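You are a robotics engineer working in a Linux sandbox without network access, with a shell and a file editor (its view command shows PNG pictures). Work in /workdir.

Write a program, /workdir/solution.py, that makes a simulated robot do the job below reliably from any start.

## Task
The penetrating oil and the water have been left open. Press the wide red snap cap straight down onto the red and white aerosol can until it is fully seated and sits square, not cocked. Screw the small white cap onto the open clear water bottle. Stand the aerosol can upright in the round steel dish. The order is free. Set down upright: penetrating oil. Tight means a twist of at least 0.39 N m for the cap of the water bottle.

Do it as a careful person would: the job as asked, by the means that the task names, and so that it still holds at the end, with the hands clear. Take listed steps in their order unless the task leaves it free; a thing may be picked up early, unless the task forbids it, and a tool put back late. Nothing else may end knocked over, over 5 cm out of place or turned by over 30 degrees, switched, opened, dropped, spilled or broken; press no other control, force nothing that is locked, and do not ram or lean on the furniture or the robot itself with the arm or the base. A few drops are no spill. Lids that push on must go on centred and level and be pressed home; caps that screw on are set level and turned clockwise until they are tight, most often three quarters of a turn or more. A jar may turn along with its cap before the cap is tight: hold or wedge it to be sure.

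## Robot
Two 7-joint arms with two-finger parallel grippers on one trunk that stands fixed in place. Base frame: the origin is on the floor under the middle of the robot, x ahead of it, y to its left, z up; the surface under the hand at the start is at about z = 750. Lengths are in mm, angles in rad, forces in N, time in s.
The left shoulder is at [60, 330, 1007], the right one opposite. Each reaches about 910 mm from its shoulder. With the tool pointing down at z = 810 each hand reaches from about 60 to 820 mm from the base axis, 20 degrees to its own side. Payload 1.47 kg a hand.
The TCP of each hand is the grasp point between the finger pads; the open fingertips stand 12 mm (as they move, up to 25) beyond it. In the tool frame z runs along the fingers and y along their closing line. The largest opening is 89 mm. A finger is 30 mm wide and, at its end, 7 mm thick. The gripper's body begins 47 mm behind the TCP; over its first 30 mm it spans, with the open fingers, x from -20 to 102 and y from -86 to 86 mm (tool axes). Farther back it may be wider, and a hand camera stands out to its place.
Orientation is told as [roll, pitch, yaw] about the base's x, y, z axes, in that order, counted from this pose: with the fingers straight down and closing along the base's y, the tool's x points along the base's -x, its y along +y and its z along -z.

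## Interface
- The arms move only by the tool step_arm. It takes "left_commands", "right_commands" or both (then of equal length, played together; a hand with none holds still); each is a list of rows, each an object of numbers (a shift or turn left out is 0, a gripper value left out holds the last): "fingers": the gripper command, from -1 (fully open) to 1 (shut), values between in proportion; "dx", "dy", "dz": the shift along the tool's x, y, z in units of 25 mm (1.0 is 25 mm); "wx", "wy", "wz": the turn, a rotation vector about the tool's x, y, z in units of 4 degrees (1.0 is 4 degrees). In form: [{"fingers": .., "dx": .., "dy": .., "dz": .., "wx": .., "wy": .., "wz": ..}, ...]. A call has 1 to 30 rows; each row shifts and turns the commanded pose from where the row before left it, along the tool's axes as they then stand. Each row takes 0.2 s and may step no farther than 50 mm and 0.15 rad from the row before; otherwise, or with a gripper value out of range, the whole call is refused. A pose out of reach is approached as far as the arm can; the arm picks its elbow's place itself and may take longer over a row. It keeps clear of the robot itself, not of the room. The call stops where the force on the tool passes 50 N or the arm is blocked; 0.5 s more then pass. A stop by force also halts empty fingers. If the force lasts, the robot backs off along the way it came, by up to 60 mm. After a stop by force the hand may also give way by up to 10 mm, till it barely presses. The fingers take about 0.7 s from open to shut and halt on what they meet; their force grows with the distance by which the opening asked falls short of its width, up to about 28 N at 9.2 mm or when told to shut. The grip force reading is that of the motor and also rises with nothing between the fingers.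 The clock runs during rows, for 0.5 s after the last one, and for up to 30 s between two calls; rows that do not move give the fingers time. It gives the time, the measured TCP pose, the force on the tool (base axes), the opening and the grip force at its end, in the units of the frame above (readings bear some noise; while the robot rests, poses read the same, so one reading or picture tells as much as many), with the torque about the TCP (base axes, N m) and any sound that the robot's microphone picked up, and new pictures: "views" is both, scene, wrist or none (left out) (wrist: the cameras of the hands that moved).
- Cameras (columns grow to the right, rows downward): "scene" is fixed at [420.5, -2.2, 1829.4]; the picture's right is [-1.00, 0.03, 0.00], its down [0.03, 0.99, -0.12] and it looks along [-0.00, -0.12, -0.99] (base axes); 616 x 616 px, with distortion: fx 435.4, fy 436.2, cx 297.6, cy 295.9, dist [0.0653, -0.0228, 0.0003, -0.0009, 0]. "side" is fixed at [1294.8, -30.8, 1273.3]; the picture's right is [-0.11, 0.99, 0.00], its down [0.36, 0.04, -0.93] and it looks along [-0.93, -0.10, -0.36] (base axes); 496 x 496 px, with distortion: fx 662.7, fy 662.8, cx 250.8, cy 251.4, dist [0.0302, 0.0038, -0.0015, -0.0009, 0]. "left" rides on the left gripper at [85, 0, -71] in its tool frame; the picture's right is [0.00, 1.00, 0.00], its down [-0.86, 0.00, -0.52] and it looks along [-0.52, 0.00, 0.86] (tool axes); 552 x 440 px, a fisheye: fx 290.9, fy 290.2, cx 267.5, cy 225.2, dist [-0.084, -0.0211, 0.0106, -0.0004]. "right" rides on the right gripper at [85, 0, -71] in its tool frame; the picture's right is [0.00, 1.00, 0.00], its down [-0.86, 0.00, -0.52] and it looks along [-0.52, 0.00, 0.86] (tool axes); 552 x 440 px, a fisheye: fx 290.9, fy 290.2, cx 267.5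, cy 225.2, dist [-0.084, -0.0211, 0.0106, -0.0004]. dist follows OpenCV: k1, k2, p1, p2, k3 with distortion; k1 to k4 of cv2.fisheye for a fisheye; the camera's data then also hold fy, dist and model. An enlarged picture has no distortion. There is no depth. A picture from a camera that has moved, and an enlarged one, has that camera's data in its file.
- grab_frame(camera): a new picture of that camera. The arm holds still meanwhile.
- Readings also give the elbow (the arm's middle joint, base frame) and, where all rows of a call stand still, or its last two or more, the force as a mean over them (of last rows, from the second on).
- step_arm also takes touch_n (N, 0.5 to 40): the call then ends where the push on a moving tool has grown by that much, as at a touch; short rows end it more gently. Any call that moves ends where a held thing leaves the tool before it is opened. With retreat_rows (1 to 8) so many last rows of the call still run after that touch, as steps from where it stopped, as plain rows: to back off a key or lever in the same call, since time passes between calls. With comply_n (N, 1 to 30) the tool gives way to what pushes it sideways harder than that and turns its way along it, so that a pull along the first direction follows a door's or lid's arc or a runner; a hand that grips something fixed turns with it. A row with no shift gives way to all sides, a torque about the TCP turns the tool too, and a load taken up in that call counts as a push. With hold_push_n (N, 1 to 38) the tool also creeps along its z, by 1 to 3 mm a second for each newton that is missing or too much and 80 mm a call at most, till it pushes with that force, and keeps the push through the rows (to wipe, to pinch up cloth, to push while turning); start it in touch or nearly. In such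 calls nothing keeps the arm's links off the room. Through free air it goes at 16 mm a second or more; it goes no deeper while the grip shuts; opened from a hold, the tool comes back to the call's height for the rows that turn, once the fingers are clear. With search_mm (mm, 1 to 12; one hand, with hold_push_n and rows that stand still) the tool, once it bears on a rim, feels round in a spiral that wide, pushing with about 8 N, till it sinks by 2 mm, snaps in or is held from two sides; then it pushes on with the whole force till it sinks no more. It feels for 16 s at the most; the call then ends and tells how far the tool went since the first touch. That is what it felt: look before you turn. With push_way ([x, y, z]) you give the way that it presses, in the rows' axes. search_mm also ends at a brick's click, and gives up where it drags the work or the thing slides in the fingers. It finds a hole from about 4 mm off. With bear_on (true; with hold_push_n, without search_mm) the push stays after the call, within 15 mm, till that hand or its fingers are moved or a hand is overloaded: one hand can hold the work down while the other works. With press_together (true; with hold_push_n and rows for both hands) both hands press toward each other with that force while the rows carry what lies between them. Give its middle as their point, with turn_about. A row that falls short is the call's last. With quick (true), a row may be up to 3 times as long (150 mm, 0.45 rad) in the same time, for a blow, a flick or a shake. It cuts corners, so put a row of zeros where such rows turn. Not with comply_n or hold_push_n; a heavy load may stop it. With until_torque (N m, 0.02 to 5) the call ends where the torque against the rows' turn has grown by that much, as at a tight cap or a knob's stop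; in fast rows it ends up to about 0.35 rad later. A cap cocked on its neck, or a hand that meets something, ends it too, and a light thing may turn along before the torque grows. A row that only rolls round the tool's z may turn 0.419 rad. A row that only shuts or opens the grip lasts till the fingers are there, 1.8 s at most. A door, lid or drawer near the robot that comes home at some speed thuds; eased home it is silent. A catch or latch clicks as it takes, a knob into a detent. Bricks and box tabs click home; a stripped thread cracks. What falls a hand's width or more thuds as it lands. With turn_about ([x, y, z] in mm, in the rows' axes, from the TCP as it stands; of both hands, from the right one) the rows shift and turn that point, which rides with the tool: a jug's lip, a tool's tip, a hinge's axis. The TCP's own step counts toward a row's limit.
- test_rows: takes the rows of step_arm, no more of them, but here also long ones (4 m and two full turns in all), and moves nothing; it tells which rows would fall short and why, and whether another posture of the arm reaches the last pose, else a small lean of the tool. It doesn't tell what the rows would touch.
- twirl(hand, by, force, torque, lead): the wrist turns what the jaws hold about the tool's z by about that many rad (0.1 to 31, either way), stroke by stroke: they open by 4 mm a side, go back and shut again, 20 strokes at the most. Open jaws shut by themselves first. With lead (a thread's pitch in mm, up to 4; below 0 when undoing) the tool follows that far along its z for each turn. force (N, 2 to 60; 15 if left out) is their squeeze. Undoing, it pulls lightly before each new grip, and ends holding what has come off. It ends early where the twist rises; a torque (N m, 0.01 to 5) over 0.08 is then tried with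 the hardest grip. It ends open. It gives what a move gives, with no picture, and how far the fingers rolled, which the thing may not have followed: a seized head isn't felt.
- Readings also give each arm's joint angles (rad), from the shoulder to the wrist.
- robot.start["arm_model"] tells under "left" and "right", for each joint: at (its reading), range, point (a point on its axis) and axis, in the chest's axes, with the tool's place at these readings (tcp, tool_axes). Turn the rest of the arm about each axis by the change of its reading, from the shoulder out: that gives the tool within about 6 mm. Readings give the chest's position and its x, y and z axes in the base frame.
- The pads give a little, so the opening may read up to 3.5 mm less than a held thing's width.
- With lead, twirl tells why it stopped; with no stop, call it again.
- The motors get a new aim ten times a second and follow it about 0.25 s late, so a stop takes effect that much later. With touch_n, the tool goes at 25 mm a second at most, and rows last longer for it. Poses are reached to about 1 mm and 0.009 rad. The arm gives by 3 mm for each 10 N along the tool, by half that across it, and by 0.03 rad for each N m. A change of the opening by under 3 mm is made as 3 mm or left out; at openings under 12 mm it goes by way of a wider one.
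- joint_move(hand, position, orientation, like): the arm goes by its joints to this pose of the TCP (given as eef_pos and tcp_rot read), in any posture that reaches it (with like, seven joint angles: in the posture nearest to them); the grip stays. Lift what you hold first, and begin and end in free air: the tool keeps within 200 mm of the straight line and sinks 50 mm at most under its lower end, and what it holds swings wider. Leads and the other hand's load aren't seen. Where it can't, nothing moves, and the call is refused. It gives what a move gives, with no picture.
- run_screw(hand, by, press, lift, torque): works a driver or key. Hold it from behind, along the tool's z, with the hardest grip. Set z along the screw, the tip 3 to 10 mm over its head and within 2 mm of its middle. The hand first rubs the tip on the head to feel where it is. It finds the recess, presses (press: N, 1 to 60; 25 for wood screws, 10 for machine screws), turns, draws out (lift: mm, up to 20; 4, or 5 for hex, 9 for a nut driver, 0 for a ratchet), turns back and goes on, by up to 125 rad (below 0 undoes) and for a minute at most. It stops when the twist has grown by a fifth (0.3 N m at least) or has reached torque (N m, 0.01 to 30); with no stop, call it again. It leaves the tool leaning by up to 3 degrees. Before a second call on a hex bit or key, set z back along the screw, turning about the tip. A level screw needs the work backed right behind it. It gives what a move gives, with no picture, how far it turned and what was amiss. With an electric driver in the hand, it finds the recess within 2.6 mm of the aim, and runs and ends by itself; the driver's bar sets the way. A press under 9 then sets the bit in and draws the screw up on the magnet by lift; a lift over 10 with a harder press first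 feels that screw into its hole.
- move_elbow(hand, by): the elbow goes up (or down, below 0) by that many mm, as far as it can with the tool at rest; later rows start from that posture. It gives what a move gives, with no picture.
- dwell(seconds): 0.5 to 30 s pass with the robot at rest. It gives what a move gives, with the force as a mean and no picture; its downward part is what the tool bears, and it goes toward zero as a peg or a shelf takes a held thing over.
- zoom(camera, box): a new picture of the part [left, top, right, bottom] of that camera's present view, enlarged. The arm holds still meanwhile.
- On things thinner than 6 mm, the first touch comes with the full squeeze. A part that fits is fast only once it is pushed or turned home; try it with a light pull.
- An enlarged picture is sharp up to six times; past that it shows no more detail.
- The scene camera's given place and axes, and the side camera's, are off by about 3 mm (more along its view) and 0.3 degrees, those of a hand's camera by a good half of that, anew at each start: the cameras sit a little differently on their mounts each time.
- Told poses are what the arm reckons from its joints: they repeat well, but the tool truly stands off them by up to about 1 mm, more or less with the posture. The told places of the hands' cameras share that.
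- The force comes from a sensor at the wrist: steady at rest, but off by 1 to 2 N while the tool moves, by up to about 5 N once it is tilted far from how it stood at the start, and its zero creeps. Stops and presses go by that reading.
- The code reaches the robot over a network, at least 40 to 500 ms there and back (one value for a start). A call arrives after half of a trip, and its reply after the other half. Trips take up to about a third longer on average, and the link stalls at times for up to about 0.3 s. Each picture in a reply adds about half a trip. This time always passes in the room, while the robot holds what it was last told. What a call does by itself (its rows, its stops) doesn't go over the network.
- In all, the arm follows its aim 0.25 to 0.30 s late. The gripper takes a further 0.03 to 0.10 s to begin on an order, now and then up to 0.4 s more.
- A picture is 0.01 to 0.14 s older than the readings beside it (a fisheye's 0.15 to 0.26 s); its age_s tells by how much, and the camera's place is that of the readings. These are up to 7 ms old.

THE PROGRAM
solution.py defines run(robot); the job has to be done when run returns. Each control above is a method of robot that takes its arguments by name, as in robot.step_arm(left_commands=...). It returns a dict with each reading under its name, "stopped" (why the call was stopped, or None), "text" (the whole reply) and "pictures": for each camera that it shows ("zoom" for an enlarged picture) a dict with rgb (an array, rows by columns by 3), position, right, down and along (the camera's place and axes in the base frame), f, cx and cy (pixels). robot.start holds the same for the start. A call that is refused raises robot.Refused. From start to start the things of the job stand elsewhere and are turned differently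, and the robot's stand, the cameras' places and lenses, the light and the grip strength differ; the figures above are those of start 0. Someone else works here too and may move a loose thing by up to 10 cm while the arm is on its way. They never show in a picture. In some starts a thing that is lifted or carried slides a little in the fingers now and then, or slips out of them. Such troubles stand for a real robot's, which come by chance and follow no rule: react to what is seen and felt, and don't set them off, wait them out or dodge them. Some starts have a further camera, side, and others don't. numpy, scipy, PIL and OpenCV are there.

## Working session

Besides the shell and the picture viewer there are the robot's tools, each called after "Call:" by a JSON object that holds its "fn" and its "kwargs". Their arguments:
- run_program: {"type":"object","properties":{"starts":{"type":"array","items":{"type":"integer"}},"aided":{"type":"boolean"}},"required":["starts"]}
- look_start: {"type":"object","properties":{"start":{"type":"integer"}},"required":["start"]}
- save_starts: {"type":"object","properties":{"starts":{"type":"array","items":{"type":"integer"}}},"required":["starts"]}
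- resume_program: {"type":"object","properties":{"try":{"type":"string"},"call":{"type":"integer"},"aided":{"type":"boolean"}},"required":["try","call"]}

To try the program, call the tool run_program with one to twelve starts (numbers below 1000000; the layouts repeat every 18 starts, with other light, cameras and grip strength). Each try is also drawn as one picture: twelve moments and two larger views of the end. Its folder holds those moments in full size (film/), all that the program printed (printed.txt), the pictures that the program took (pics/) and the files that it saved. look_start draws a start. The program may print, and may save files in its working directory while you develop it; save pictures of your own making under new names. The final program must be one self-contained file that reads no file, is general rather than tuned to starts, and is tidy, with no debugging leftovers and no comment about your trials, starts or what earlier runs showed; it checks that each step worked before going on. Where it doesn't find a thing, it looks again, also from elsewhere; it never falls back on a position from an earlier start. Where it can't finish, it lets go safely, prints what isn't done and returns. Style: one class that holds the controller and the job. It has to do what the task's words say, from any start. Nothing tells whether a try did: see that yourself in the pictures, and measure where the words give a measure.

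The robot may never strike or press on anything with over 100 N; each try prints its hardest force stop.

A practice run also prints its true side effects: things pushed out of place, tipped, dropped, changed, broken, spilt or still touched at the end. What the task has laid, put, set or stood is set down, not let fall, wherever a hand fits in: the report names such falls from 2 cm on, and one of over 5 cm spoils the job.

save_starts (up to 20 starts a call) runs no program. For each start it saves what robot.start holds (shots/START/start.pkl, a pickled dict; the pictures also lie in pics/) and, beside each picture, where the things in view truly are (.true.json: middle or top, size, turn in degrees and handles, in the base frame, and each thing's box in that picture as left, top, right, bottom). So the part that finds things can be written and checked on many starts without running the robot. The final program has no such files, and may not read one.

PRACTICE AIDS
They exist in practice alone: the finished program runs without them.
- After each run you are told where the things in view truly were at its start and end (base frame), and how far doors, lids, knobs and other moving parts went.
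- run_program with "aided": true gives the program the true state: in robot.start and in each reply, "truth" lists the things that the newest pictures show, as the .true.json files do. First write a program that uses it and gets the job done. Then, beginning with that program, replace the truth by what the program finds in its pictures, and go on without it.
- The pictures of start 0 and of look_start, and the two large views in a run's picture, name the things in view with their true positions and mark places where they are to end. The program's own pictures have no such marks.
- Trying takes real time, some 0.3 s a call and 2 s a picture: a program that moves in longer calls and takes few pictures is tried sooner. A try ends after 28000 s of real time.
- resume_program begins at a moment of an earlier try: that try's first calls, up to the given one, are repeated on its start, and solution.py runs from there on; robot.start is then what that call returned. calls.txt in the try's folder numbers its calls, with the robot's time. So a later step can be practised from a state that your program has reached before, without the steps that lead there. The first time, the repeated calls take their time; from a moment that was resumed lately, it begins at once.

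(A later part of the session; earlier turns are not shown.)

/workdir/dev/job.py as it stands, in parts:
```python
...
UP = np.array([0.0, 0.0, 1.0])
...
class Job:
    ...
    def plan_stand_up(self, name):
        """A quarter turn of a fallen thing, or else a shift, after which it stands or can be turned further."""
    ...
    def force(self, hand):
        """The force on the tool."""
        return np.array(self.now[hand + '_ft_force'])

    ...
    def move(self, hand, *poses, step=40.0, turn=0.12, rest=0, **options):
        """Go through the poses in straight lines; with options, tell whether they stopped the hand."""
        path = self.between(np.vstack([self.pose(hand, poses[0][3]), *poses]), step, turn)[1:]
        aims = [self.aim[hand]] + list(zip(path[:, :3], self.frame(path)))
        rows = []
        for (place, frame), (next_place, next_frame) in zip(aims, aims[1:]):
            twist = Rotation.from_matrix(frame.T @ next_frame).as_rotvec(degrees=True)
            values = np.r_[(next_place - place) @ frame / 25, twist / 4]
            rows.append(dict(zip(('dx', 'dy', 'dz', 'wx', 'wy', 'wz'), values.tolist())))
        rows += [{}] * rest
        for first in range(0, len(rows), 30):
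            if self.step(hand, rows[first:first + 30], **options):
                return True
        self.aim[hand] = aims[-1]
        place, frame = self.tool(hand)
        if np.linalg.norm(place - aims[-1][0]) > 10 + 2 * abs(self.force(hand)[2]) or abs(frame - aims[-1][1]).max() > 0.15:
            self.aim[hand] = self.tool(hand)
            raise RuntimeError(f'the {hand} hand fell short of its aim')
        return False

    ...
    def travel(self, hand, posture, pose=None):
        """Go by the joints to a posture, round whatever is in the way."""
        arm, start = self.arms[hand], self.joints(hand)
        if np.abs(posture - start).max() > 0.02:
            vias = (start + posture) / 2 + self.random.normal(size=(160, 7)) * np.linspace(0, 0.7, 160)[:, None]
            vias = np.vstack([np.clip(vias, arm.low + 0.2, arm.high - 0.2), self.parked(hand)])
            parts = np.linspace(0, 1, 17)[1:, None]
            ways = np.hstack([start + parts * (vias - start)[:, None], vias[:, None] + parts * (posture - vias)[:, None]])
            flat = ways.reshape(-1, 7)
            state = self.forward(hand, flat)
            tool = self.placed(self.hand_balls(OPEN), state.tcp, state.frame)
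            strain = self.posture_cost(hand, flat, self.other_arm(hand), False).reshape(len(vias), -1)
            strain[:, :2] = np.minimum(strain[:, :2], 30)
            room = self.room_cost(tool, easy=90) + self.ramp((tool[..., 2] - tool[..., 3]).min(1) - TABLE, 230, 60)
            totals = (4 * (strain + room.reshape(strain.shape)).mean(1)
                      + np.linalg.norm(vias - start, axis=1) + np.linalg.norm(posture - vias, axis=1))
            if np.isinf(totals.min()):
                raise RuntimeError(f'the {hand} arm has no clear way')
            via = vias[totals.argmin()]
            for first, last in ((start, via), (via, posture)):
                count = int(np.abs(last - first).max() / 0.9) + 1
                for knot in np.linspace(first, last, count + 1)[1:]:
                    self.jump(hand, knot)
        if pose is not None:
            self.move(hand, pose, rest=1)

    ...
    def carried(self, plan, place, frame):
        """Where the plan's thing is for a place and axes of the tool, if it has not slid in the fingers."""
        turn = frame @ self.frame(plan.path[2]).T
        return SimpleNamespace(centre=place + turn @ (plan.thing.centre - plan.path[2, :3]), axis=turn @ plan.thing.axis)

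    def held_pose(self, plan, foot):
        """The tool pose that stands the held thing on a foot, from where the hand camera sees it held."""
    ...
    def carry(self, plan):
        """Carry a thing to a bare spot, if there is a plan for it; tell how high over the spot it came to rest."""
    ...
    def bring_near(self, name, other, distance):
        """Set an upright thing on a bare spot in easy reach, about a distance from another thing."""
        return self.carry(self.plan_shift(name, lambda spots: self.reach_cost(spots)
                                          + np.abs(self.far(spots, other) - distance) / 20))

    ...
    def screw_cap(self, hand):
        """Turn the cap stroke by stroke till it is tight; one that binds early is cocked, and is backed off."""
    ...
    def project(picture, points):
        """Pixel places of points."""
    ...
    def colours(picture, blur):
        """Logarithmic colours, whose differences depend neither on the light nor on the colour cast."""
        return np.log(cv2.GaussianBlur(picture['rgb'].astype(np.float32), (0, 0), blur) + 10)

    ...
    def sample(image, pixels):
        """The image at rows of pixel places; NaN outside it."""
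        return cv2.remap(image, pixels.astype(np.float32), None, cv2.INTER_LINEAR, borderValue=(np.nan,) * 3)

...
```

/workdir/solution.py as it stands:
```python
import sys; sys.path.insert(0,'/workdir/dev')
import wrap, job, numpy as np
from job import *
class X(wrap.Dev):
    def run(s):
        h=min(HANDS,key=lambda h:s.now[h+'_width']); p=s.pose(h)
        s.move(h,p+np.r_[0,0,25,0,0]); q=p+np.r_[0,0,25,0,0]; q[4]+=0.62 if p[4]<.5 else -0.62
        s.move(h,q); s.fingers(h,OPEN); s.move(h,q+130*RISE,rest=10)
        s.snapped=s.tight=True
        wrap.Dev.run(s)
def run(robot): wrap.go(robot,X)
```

```bash
cd /workdir && sed -n 860,1253p dev/job.py
```

```text
        for _ in range(14 if stopped and angle > 0 else 0):
            self.move(hand, self.pose(hand) - 0.025 * SPIN, rest=3)
            torque = max(torque, self.twist(hand) - idle)
            if torque > TIGHT:
                break
        self.fingers(hand, 48)
        return torque

    def screw_cap(self, hand):
        """Turn the cap stroke by stroke till it is tight; one that binds early is cocked, and is backed off."""
        state = self.forward(hand, self.joints(hand)[None])
        middle = self.pose(hand)[3] + self.joints(hand)[6] * (state.lines[0, 6] @ state.frame[0, :, 2])
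        self.fingers(hand, 48)
        self.move(hand, self.pose(hand) * (1 - SPIN) + middle * SPIN)
        for _ in range(8):
            if self.stroke(hand, middle, 2.8) > TIGHT_ENOUGH:
                self.tight = self.turned > 2.0
                if self.tight:
                    return
                self.stroke(hand, middle, -self.turned - 0.8)
                self.turned = 0.0
        raise RuntimeError('the cap does not get tight')

    def close_bottle(self):
        """One step toward a bottle with its cap screwed tight."""
        name = 'capped bottle' if 'capped bottle' in self.things else 'bottle'
        if name == 'bottle':
            self.need('bottle', 'cap')
            if not self.upright('cap'):
                return self.carry(self.plan_stand_up('cap'))
        plan = self.cheapest(self.plan_hold(name, *hands) for hands in (HANDS, HANDS[::-1]))
        if not plan:
            if not self.can_in_dish():
                raise RuntimeError('there is no room yet to hold the bottle')
            return self.bring_near(name, name, 40)
        if name == 'bottle' and not plan.carry:
            return self.bring_near('cap', 'bottle', 190)
        self.hold_bottle(name, plan)
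        if plan.carry:
            self.turned, self.tight = 0.0, False
            self.set_onto(plan.carry, 'bottle')
            self.set_down('capped bottle', self.foot('bottle'))
            del self.things['bottle']
        return self.screw_cap(plan.watch.hand)

    # ------------------------------------------------------------------ the job

    def attempt(self, action, *arguments, **options):
        """Do something that may go wrong; tell whether it went well."""
        try:
            action(*arguments, **options)
        except (RuntimeError, self.robot.Refused) as trouble:
            print(trouble)
            return False
        return True

    def take_stock(self):
        self.clear_hands()
        self.survey()

    def undone(self):
        """The steps that are needed next, each with what is lacking."""
        steps = {}
        if not (self.tight and 'capped bottle' in self.things):
            steps[self.close_bottle] = 'the water bottle is not screwed shut'
        if 'capped can' not in self.things:
            steps[self.close_can] = 'the lid is not pressed home on the can, and the can is not in the dish'
        elif not self.can_in_dish():
            steps[self.stand_can] = 'the can does not stand in the dish'
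        return steps

    def run(self):
        """Take the needed step that has failed least, till none is left."""
        failures = dict.fromkeys((self.close_bottle, self.close_can, self.stand_can), 0)
        for rounds_left in range(ROUNDS, -1, -1):
            if self.attempt(self.take_stock):
                steps = [step for step in self.undone() if failures[step] < FAILURES]
                if not steps or not rounds_left:
                    break
                step = min(steps, key=failures.get)
                failures[step] += not self.attempt(step)
        for lack in self.undone().values():
            print('Not done:', lack)

    # ------------------------------------------------------------------ seeing

    @staticmethod
    def project(picture, points):
        """Pixel places of points."""
        axes = np.array([picture['right'], picture['down'], picture['along']], np.float32)
        local = (points - np.asarray(picture['position'])).astype(np.float32) @ axes.T
        off = np.hypot(local[..., 0], local[..., 1]) + 1e-6
        bend = list(picture.get('dist', (0, 0)))
        if picture.get('model') == 'fisheye':
            slope = np.arctan2(off, local[..., 2])
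        else:
            slope, bend = off / np.maximum(local[..., 2], off / 1.5), bend[:2]
        scale = slope * np.polyval(np.float32([*bend[::-1], 1]), slope ** 2) / off
        focus = np.float32([picture['f'], picture.get('fy', picture['f'])])
        return local[..., :2] * scale[..., None] * focus + np.float32([picture['cx'], picture['cy']])

    @staticmethod
    def colours(picture, blur):
        """Logarithmic colours, whose differences depend neither on the light nor on the colour cast."""
        return np.log(cv2.GaussianBlur(picture['rgb'].astype(np.float32), (0, 0), blur) + 10)

    @staticmethod
    def sample(image, pixels):
        """The image at rows of pixel places; NaN outside it."""
        return cv2.remap(image, pixels.astype(np.float32), None, cv2.INTER_LINEAR, borderValue=(np.nan,) * 3)

    @staticmethod
    def outline(eye, bases, axes, length, radii):
        """Points in order round the outlines of steep cones as an eye sees them: far arc, side, near arc, side."""
        sight, radius = eye - bases, np.mean(radii)
        level = np.sum(sight * axes, 1, keepdims=True)
        toward = sight - level * axes + 1e-6
        distance = np.linalg.norm(toward, axis=1, keepdims=True)
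        toward /= distance
        graze = np.arccos(np.minimum(radius / distance, 1))
        near = np.where(level > length / 2, length, 0.0)
        far = np.where(distance > radius, length - near, near)
        last = np.where(np.abs(level - length / 2) > length / 2, 2 * np.pi - graze, -graze)
        corners = np.array([(-graze, far), (graze, far), (graze, near), (last, near), (last, far)])
        side = 5 if length > 2 * radius else 2
        parts = [np.arange(count) / count for count in (10, side, 16, side)]
        angle, height = np.concatenate([first + (second - first) * part
                                        for first, second, part in zip(corners, corners[1:], parts)], -1)[..., None]
        spokes = np.cos(angle) * toward[:, None] + np.sin(angle) * np.cross(axes, toward)[:, None]
        return bases[:, None] + height * axes[:, None] + np.interp(height, (0, length), radii) * spokes

    def contrast(self, picture, colours, points, cue, depth, gap):
        """How well, up to 1, the colours change across each outline as the cue says, from a gap outside it."""
        pixels = self.project(picture, points)
        along = np.gradient(pixels, axis=1)
        lengths = np.linalg.norm(along, axis=2) + 1e-6
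        outward = along[..., ::-1] * np.float32((1, -1)) / lengths[..., None]
        outward *= np.sign(np.sum(outward * (pixels - pixels.mean(1, keepdims=True)), (1, 2)) * depth)[:, None, None]
        outward *= picture['f'] / np.linalg.norm(points - picture['position'], axis=2, keepdims=True)
        outside, total = self.sample(colours, pixels + gap * outward), 0
        for inset in (min(gap, abs(depth)), abs(depth)):
            change = self.sample(colours, pixels - inset * outward) - outside
            strength = change @ np.float32(cue) if np.ndim(cue) else cue * np.linalg.norm(change, axis=2)
            total += np.sum(np.nan_to_num(np.tanh(strength)) * lengths, 1) / lengths.sum(1) / 2
        return total

    def softened(self, picture, centre, gap):
        """The picture's colours, blurred to suit a gap at a place."""
        return self.colours(picture, max(0.4 * gap * picture['f'] / np.linalg.norm(centre - picture['position']), 0.6))

    def fit(self, picture, judge, thing, freedoms, stages, stiffness=0.0):
        """Move a thing along its freedoms (changes of centre and axis), in stages of (gap, reach), to its best score."""
        best = np.zeros(len(freedoms))
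        for gap, reach in stages:
            colours = self.softened(picture, thing.centre, gap)
            for span, count in ((reach, 2 * int(np.ceil(reach / gap)) + 1), (0.6 * gap, 5)):
                grid = np.meshgrid(*[np.linspace(-span, span, count)] * len(freedoms))
                moves = best + np.stack(grid, -1).reshape(-1, len(freedoms))
                centres, axes = np.split(np.r_[thing.centre, thing.axis] + moves @ freedoms, 2, 1)
                axes = axes / np.linalg.norm(axes, axis=1, keepdims=True)
                scores = judge(colours, centres, axes, gap)
                peak = np.argmax(scores - stiffness * np.linalg.norm(moves, axis=1))
                best = moves[peak]
        return SimpleNamespace(centre=centres[peak], axis=axes[peak], score=scores[peak])

    def judge(self, picture, name, looks, shape=np.eye(3)):
        """A function that scores poses of a thing, squeezed to a shape, by its looks in the picture."""
        def match(colours, centres, axes, gap):
            total = 0
            for low, high, *radii, cue, depth, weight in looks:
                bases = centres + axes * (low - self.size(name)[1] / 2)
                points = self.outline(picture['position'], bases, axes, high - low, radii) - centres[:, None]
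                total += weight * self.contrast(picture, colours, centres[:, None] + points @ shape, cue, depth, gap)
            return total / sum(look[-1] for look in looks)
        return match

    def calibrate(self, hand, picture):
        """Find from the outlines of the open fingers how far the hand camera sits off its told place."""
        place, frame = self.tool(hand)
        finger = np.vstack([np.linspace(first, last, int(np.linalg.norm(last - first) / 4) + 2, endpoint=False)
                            for first, last in zip(FINGER, FINGER[1:])])

        def match(colours, centres, _, gap):
            return np.mean([self.contrast(picture, colours, centres[:, None] + finger * (1, side, 1) @ frame.T,
                                          DARK, gap, gap) for side in (-1, 1)], 0)

        found = self.fit(picture, match, SimpleNamespace(centre=place, axis=UP), np.eye(6)[:3], ((2, 8), (0.7, 2)))
        if found.score > self.mounts[hand].score:
            self.mounts[hand] = SimpleNamespace(centre=(found.centre - place) @ frame, score=found.score)

    def corrected(self, camera, picture):
        error = self.tool(camera)[1] @ self.mounts[camera].centre if camera in HANDS else self.scene_error
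        return dict(picture, position=picture['position'] - error)

    def look(self, camera):
        """A new picture, with the camera where it truly is."""
        picture = self.robot.grab_frame(camera=camera)['pictures'][camera]
        if camera in HANDS and self.now[camera + '_width'] > OPEN - 1:
            self.calibrate(camera, picture)
        self.pictures[camera] = self.corrected(camera, picture)
        return self.pictures[camera]

    def zoom(self, camera, point, reach):
        """The part of the camera's last view that lies within a reach of a point, enlarged."""
        picture = self.pictures[camera]
        corner = np.array(picture['rgb'].shape[1::-1]) - 1
        half = min(reach * picture['f'] / np.linalg.norm(point - picture['position']), corner.min() / 2)
        middle = np.clip(self.project(picture, point), half, corner - half)
        box = np.r_[middle - half, middle + half].round().tolist()
        return self.corrected(camera, self.robot.zoom(camera=camera, box=box)['pictures']['zoom'])

    def settle(self, picture, name, thing, reach=6):
        """Fit a thing that stands or lies on the table to the picture."""
        freedoms = np.eye(6)[:2]
        if abs(thing.axis[2]) < 0.7:
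            freedoms = np.vstack([freedoms, np.r_[0, 0, 0, np.cross(UP, thing.axis) * 2 / self.size(name)[1]]])
        return self.fit(picture, self.judge(picture, name, LOOKS[name]), thing, freedoms, ((3, reach), (1.2, 2.4)))

    def scan(self, picture, name, feet, axes, gap, count):
        """The likeliest few poses of a thing that rests on one of the places with one of the axes."""
        places = feet + UP * self.rest_height(name, axes[0])
        pixels = self.project(picture, places)
        places = places[((pixels > 0) & (pixels < picture['rgb'].shape[1::-1])).all(1)]
        if not len(places):
            return []
        match, colours = self.judge(picture, name, LOOKS[name]), self.softened(picture, places.mean(0), gap)
        parts = np.array_split(places, len(places) // 4000 + 1)
        scores = np.array([np.concatenate([match(colours, part, np.tile(axis, (len(part), 1)), gap) for part in parts])
                           for axis in axes])
        found, best = [], scores.max(0)
        for _ in range(count):
            peak = best.argmax()
            found.append(self.settle(picture, name, SimpleNamespace(centre=places[peak],
                                                                    axis=axes[scores[:, peak].argmax()])))
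            best[np.linalg.norm(places - places[peak], axis=1) < 25] = -1
        return sorted(found, key=lambda thing: -thing.score)

    def around(self, name, thing, reach):
        """Places within a reach of where a thing rests."""
        grid = np.stack(np.mgrid[-reach:reach + 1:4, -reach:reach + 1:4, 0:1], -1).reshape(-1, 3)
        return thing.centre - UP * self.rest_height(name, thing.axis) + grid

    def ground(self, spacing):
        """Places on the table or on the dish's floor where a thing may rest."""
        feet = np.stack(np.mgrid[230:1020:spacing, -520:520:spacing, TABLE:TABLE + 1], -1).reshape(-1, 3)
        if 'dish' in self.things:
            feet[np.hypot(*(feet - self.things['dish'].centre)[:, :2].T) < 60, 2] += SEATS['dish']
        return feet

    def reversed(self, picture, name, thing):
        """Whether a cap or lid points the other way: upside down, it shows a lit rim round a dark hollow."""
        if abs(thing.axis[2]) < 0.7:
            return name in self.earlier and thing.axis @ self.earlier[name].axis < 0
        radius, height = self.size(name)
        spokes = self.bearing(np.arange(24) * np.pi / 12)
        rings = np.multiply.outer(radius * np.r_[0.6, 0.85:1.06:0.02], spokes)
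        red = self.sample(self.colours(picture, 1.0), self.project(picture, thing.centre + height / 2 * UP + rings))[..., 0]
        return np.median(np.nan_to_num(red[1:].max(0) - red[0])) > 0.3

    def find(self, camera, name, leans=(), seat=0.0):
        """The best match for a thing anywhere in the camera's last view, checked in an enlarged picture.

        The thing stands upright, or leans any way by one of the angles, on a seat that high over the table.
        """
        radius, height = self.size(name)
        gap = radius / 4 if leans else 4.0
        axes = [np.cos(lean) * UP + np.sin(lean) * way for lean in leans
                for way in self.bearing(np.linspace(0, 2 * np.pi, int(20 * np.sin(lean)) + 1, endpoint=False))] or [UP]
        best = SimpleNamespace(score=0.0)
        for guess in self.scan(self.pictures[camera], name, self.ground(gap) + seat * UP, axes, gap, 5)[:3]:
            if guess.score > max(0.5 * SEEN[name], best.score - 0.25):
                picture = self.zoom(camera, guess.centre, radius + height / 2 + 25)
                for found in self.scan(picture, name, self.around(name, guess, 8), axes, 3.0, 1):
                    if name in ('cap', 'lid') and not seat and self.reversed(picture, name, found):
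                        found.axis = -found.axis
                    best = max(best, found, key=lambda thing: thing.score)
        best.name = name
        return best

    def spot(self, camera, *names):
        """Note the one of these things that the camera's last view shows best, if it shows any."""
        def margin(thing):
            expected = {'capped can': self.snapped, 'capped bottle': self.tight}.get(thing.name, False)
            return thing.score - SEEN[thing.name] + 0.08 * expected

        found = [self.find(camera, name) for name in names]
        if max(map(margin, found)) < 0.12:
            found += [self.find(camera, name, (np.pi / 2,)) for name in names if name in TUMBLES]
            if names == ('lid',):
                found.append(self.find(camera, 'lid', (0, 0.25, 0.5), SEATS['can']))
        best = max(found, key=margin)
        if margin(best) > 0:
            self.things[best.name] = best

    def lacks(self, *names):
        return not any(name in self.things for name in names)

    def spot_all(self, camera):
        """Note what the camera shows of the things not found yet; tell whether all are found now."""
        self.look(camera)
        if self.lacks('dish'):
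            self.spot(camera, 'dish')
        if self.lacks('cap', 'capped bottle'):
            self.spot(camera, 'cap', 'capped bottle')
        if self.lacks('bottle', 'capped bottle'):
            self.spot(camera, 'bottle')
        if self.lacks('lid', 'capped can'):
            self.spot(camera, *(('lid', 'capped can') if self.snapped else ('lid',)))
        if self.base('lid') == 'can':
            dome = self.things['lid'].centre - DOME_TO_LID * self.things['lid'].axis
            self.stand('can', np.r_[dome[:2], TABLE])
        self.snapped &= self.lacks('lid')
        if self.lacks('can') and not self.snapped:
            self.spot(camera, 'can')
        return not any(self.lacks(name, whole) for name, whole in PARTS.items())

    def survey(self):
        """Find the things from the scene camera, and what that does not show from the hands."""
        self.things, self.earlier = {}, self.things
        complete = self.spot_all('scene')
        if self.things:
            self.map_clutter(self.pictures['scene'])
        for hand in HANDS:
            if not complete:
                shoulder = self.arms[hand].shoulder
                pose = np.r_[470, 0.3 * shoulder[1], TABLE + 370, -np.sign(shoulder[1]) * 2.6, 0]
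                plan = self.choose(hand, np.tile(pose, (8, 1, 1)), np.zeros(8))
                if plan:
                    self.travel(hand, plan.postures[0], pose)
                    complete = self.spot_all(hand)
                    self.travel(hand, self.parked(hand))

    def inspect(self, hand, name):
        """Where the hand camera sees a thing that should be near its last known place."""
        known, picture = self.things[name], self.look(hand)
        found = self.scan(picture, name, self.around(name, known, 60), [known.axis], 4.0, 3)
        if not found or found[0].score < 0.8 * SEEN[name]:
            raise RuntimeError(f'the {name} is not where it was')
        return found[0]

    def inspect_neck(self, hand):
        """Where exactly the neck is of the bottle that the other hand holds."""
        self.look(hand)
        picture = self.zoom(hand, self.foot('bottle') + SEATS['bottle'] * UP, 45)
        return self.fit(picture, self.judge(picture, 'bottle', HELD_LOOKS['bottle']), self.things['bottle'],
                        np.eye(6)[:2], ((1.2, 10), (0.5, 1)), 0.003)

    def inspect_held(self, hand, name, guess):
        """Where a held thing is, which may have slid between the pads."""
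        frame, gap = self.tool(hand)[1], 0.8 if name == 'cap' else 2.0
        picture = self.zoom(hand, guess.centre, 42) if name == 'cap' else self.pictures[hand]
        squeeze = max(1 - self.now[hand + '_width'] / (2 * self.size(name)[0]), 0)
        match = self.judge(picture, name, HELD_LOOKS[name], np.eye(3) - squeeze * np.outer(frame[:, 1], frame[:, 1]))
        freedoms = np.c_[frame.T[[0, 2, 1]], np.zeros((3, 3))]
        rough = self.fit(picture, match, guess, freedoms[:2], ((gap, 10 + 5 * gap),), 0.004)
        return self.fit(picture, match, rough, freedoms, ((0.6 * gap, 1.8 * gap),), 0.006)

    def rings(self, name, thing, margin):
        """Points round a thing's foot and top, a margin outside it."""
        radius, height = self.size(name)
        side = np.cross(thing.axis, UP) if abs(thing.axis[2]) < 0.9 else np.array([1.0, 0, 0])
        ring = self.bearing(np.arange(12) * np.pi / 6)[:, :2] @ [side, np.cross(thing.axis, side)]
        return np.vstack([thing.centre + ring * (radius + margin) + thing.axis * end * (height / 2 + margin)
                          for end in (-1, 1)])

    def map_clutter(self, picture):
        """Map how far each place on the table is from anything that is neither bare wood nor a thing of the job."""
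        colours = self.colours(picture, 1.0)
        known = np.zeros(colours.shape[:2], np.uint8)
        for name, thing in self.things.items():
            outline = cv2.convexHull(self.project(picture, self.rings(name, thing, 14)))
            cv2.fillConvexPoly(known, outline.astype(np.int32), 1)
        pixels = self.project(picture, TABLE_GRID)
        table = self.sample(colours, pixels)
        warmth = table[..., :1] - table[..., 1:]
        grey = (warmth < np.nanpercentile(warmth, 70, axis=(0, 1)) - (0.3, 0.5)).all(-1)
        edges = cv2.morphologyEx(np.nan_to_num(table), cv2.MORPH_GRADIENT, np.ones((3, 3))).max(2) > 0.7
        clutter = grey | edges | np.isnan(table[..., 0])
        clutter &= ~(self.sample(known.astype(np.float32), pixels) > 0.5)
        clutter &= TABLE_GRID[..., 0] > min(thing.centre[0] for thing in self.things.values()) - 20
        clutter = ndimage.binary_opening(clutter, np.ones((2, 2)))
        self.clearing = ndimage.distance_transform_edt(~clutter) * CELL

    def free_room(self, x, y):
        """How far these places are from clutter."""
        if self.clearing is None:
            return np.full(np.shape(x), 300.0)
        rows = np.clip((x - TABLE_GRID[0, 0, 0]) / CELL + 0.5, 0, TABLE_GRID.shape[0] - 1).astype(int)
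        columns = np.clip((y - TABLE_GRID[0, 0, 1]) / CELL + 0.5, 0, TABLE_GRID.shape[1] - 1).astype(int)
        return self.clearing[rows, columns]


def run(robot):
    Job(robot).run()
```

```bash
cd /workdir && python3 -c "
import ast,sys
src=open('dev/job.py').read()
t=ast.parse(src)
names=[n.name for n in ast.walk(t) if isinstance(n,ast.FunctionDef)]
import re
for n in names:
    if len(re.findall(r'\b'+n+r'\b',src))<2: print('unused fn',n)
for n in t.body:
    if isinstance(n,ast.Assign):
        for x in ast.walk(n.targets[0]):
            if isinstance(x,ast.Name) and len(re.findall(r'\b'+x.id+r'\b',src))<2: print('unused const',x.id)
for f in ast.walk(t):
    if isinstance(f,ast.FunctionDef):
        st={x.id for x in ast.walk(f) if isinstance(x,ast.Name) and isinstance(x.ctx,ast.Store)}|{a.arg for a in f.args.args}
        ld={x.id for x in ast.walk(f) if isinstance(x,ast.Name) and isinstance(x.ctx,ast.Load)}
        u=st-ld-{'_'}
        if u: print(f.name,'unused',u)
for i,l in enumerate(src.split('\n'),1):
    if len(l)>120: print(i,len(l))
"; python3 -m pyflakes dev/job.py 2>&1 | head; cat dev/wrap.py | head -120; cat dev/lg.sh dev/rep.sh
```

```text
unused fn __init__
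557 124
594 122
706 121
1011 121
1116 124
python3.13: No module named pyflakes
# development wrapper: logging and (optionally) true state in place of vision
import sys,copy,pickle,time,traceback,builtins,numpy as np
from types import SimpleNamespace as NS
import job
from job import Job,TABLE,UP,HANDS
from base import proj
np.set_printoptions(precision=2,suppress=True,linewidth=190)
NAMES={'penetrating oil can':'can','lid':'lid','cap of the water bottle':'cap','bottle of water':'bottle','steel parts dish':'dish'}
class Spy:
    def __init__(s,robot):
        s.robot=robot; s.Refused=robot.Refused; s.T={}; s.f=open('log.txt','w'); s.n=0; s.clock=0; s.last=None
        s.start=robot.start
        s.resumed='left' not in (s.start.get('pictures') or {}) or 'right' not in s.start['pictures'] or 'arm_model' not in s.start
        if s.resumed:
            s.log('resumed',sorted(s.start))
            if 'left_eef_pos' not in s.start: s.start=robot.dwell(seconds=0.5)
            st=pickle.load(open('/workdir/shots/0/start.pkl','rb')); s.start=dict(st,**{k:v for k,v in s.start.items() if k!='pictures'})
        s.take(s.start)
    def log(s,*a): print(*a,file=s.f,flush=True)
    def take(s,r):
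        for t in r.get('truth',[]):
            n=NAMES.get(t['name'])
            if n:
                o=s.T.get(n)
                if o and (np.linalg.norm(np.subtract(o['centre'],t['centre']))>0.5 or o['tilt']!=t['tilt']): s.log('        ~',n,[int(v) for v in t['centre']],t['tilt'],int(t['yaw']))
                s.T[n]=t
    def __getattr__(s,name):
        fn=getattr(s.robot,name)
        def call(**k):
            s.n+=1; r=fn(**k); 
            who=[f.name for f in traceback.extract_stack()[:-1] if f.filename.endswith('job.py')][2:]
            if 'clock' in r:
                h=k.get('hand') or ('left' if 'left_commands' in k else 'right'); s.clock=r['clock']
                s.log(f"{s.n} [{r['clock']:.1f}]",'/'.join(who[-3:]),h[0],r[h+'_eef_pos'],'F',r[h+'_ft_force'],'Mz',r[h+'_moment'][2],'w',r[h+'_width'],r[h+'_finger_force'],(r['stopped'] or '')[:110],r.get('heard') or '')
            s.take(r); return r
        return call
class Dev(Job):
    def __init__(s,spy):
        s.spy=spy; s.samples=[]; Job.__init__(s,spy)
    def calibrate(s,hand,pic):
        if s.spy.n or not s.spy.resumed: Job.calibrate(s,hand,pic)
    def keep(s,kind,name,pic,**k):
        s.samples.append(dict(kind=kind,name=name,pic=pic,truth=dict(s.spy.T),**copy.deepcopy(k)))
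    def err(s,name,t):
        T=s.spy.T.get(name.split()[-1] if name!='capped can' else 'can')
        return T and np.subtract(t.centre,T['centre']).round(1).tolist()
    def travel(s,hand,posture,pose=None):
        Job.travel(s,hand,posture,pose); d=np.abs(s.joints(hand)-posture).max()
        if d>0.1: s.spy.log('   posture off',posture,s.joints(hand))
    def choose(s,*a,**k):
        p=Job.choose(s,*a,**k)
        return p
    def fetch(s,p):
        s.spy.log('   V fetch',p.name,p.hand,'%.1f'%p.cost,np.degrees(p.path[2,3:]).round(),'>',np.degrees(p.path[7,3:]).round(),p.path[2,:2].round(),'>',p.path[7,:2].round(),'lift %d'%(p.path[4,2]-p.path[2,2])); Job.fetch(s,p)
    def zoom(s,*a):
        s.lastzoom=Job.zoom(s,*a); return s.lastzoom
    def scan(s,pic,name,*a,**k):
        t=Job.scan(s,pic,name,*a,**k)
        if pic is getattr(s,'lastzoom',None) and t and t[0].score>job.SEEN[name]-.1: s.keep('zoom',name,pic,found=t[0])
        return t
    def find(s,camera,name,leans=(),seat=0.):
        t=Job.find(s,camera,name,leans,seat)
        s.spy.log('   V find',camera,name,'perched' if seat else 'lying' if leans else '','%.2f'%t.score,*((t.centre.round(),s.err(name,t)) if t.score else ())); return t
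    def survey(s):
        Job.survey(s); s.keep('scene',None,s.pictures['scene'])
        s.spy.log('   V survey',' '.join('%s(%d,%d)%.2f%s'%(n,*t.centre[:2],getattr(t,'score',0),t.axis.round(1).tolist() if t.axis[2]<.9 else '') for n,t in s.things.items()))
    def inspect(s,hand,name):
        try: t=Job.inspect(s,hand,name)
        except RuntimeError: s.keep('hand',name,s.pictures[hand],tool=s.tool(hand),found=None,known=s.things[name]); raise
        s.keep('hand',name,s.pictures[hand],tool=s.tool(hand),found=t)
        s.spy.log('   V inspect',hand,name,'%.2f'%t.score,'err',s.err(name,t),'miss',t.centre-s.things[name].centre,'mount',s.mounts[hand].centre,'#%d'%(len(s.samples)-1)); return t
    def inspect_held(s,hand,name,guess):
        t=Job.inspect_held(s,hand,name,guess); x,R=s.tool(hand)
        s.keep('held',name,s.lastzoom if name=='cap' else s.pictures[hand],width=s.now[hand+'_width'],tool=(x,R),guess=guess,found=t)
        s.spy.log('   V held',name,'%.2f'%t.score,'err',s.err(name,t),'slid',(t.centre-guess.centre)@R,'#%d'%(len(s.samples)-1)); return t
    def inspect_neck(s,hand):
        t=Job.inspect_neck(s,hand); s.keep('neck','bottle',s.lastzoom,tool=s.tool(hand),found=t)
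        s.spy.log('   V neck %.2f'%t.score,'err',s.err('bottle',t),'miss',t.centre-s.things['bottle'].centre,'#%d'%(len(s.samples)-1)); return t
    def stroke(s,*a):
        t=Job.stroke(s,*a); s.spy.log('   V stroke %.0f deg %.2f'%(np.degrees(s.turned),t)); return t
def go(robot,cls=Dev):
    spy=Spy(robot); job.print=lambda *a:(spy.log('!!',*a),print(f'[{spy.clock:.0f}]',*a)); J=None
    try: J=cls(spy); J.run()
    except SystemExit as e: print(e)
    except Exception: spy.log(traceback.format_exc()); print(traceback.format_exc()[-600:])
    if J: pickle.dump(J.samples,open('samples.pkl','wb'))
class Flip(Dev):
    """turn things upside down, then (optionally) go on with the job"""
    job=True; names=('lid','cap')
    def run(s):
        for name in s.names:
            s.spy.log('=== flip',name)
            for k in range(5):
                s.take_stock(); t=s.things.get(name)
                if not t: break
                if t.axis[2]<-.9: break
                if k==0 or t.axis[2]>.9: t.axis=-t.axis
                if not s.attempt(lambda: s.carry(s.plan_stand_up(name))) and k: continue
        s.spy.log('=== flipped')
        if s.job: Dev.run(s)
#!/bin/bash
# lg.sh RUNDIR-suffix [grep-pattern] : short log without travel noise
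grep -v "travel/jump\|V find\|plan plan_\|withdraw/" /workdir/runs/$1/log.txt | sed 's/\/move\/step//; s/\/fingers\/step/.f/; s/ Mz [-0-9.]*//; s/  */ /g; s/mount \[[^]]*\]//' | cut -c1-${W:-135}
#!/bin/bash
# rep.sh RUN [pattern] : compact report of a run
for d in /workdir/runs/$1*; do echo "== $(basename $d)"; grep -h "${2:-!!\|V neck\|V held\|V stroke\|Error\|thud\|posture off}" $d/log.txt | sed 's/^ *V //; s/mount \[[^]]*\]//; s/  */ /g' | cut -c1-${W:-150}; done
```

```bash
cd /workdir && cp dev/job.py dev/job_v4.py && python3 - <<'EOF'
p='dev/job.py'; s=open(p).read()
def rep(a,b):
    global s
    assert s.count(a)==1,(s.count(a),a)
    s=s.replace(a,b)
rep("""        if np.linalg.norm(place - aims[-1][0]) > 10 + 2 * abs(self.force(hand)[2]) or abs(frame - aims[-1][1]).max() > 0.15:
""","""        give = 2 * abs(self.force(hand)[2])
        if np.linalg.norm(place - aims[-1][0]) > 10 + give or abs(frame - aims[-1][1]).max() > 0.15:
""")
rep("""            ways = np.hstack([start + parts * (vias - start)[:, None], vias[:, None] + parts * (posture - vias)[:, None]])
            flat = ways.reshape(-1, 7)
""","""            flat = np.hstack([start + parts * (vias - start)[:, None],
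                              vias[:, None] + parts * (posture - vias)[:, None]]).reshape(-1, 7)
""")
rep("""        return SimpleNamespace(centre=place + turn @ (plan.thing.centre - plan.path[2, :3]), axis=turn @ plan.thing.axis)
""","""        return SimpleNamespace(centre=place + turn @ (plan.thing.centre - plan.path[2, :3]),
                               axis=turn @ plan.thing.axis)
""")
rep('''        """Move a thing along its freedoms (changes of centre and axis), in stages of (gap, reach), to its best score."""
''','''        """Move a thing along its freedoms (changes of centre and axis) to its best score; stages are (gap, reach)."""
''')
rep("""        red = self.sample(self.colours(picture, 1.0), self.project(picture, thing.centre + height / 2 * UP + rings))[..., 0]
""","""        pixels = self.project(picture, thing.centre + height / 2 * UP + rings)
        red = self.sample(self.colours(picture, 1.0), pixels)[..., 0]
""")
rep("""                return self.carry(self.plan_stand_up('cap'))
""","""                self.carry(self.plan_stand_up('cap'))
                return
""")
rep("""            return self.bring_near(name, name, 40)
""","""            self.bring_near(name, name, 40)
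            return
""")
rep("""            return self.bring_near('cap', 'bottle', 190)
""","""            self.bring_near('cap', 'bottle', 190)
            return
""")
rep("""        return self.screw_cap(plan.watch.hand)
""","""        self.screw_cap(plan.watch.hand)
""")
open(p,'w').write(s)
EOF
awk 'length>120' dev/job.py; cp dev/job.py solution.py; python3 -c "import solution"
```

```text
(no output)
```

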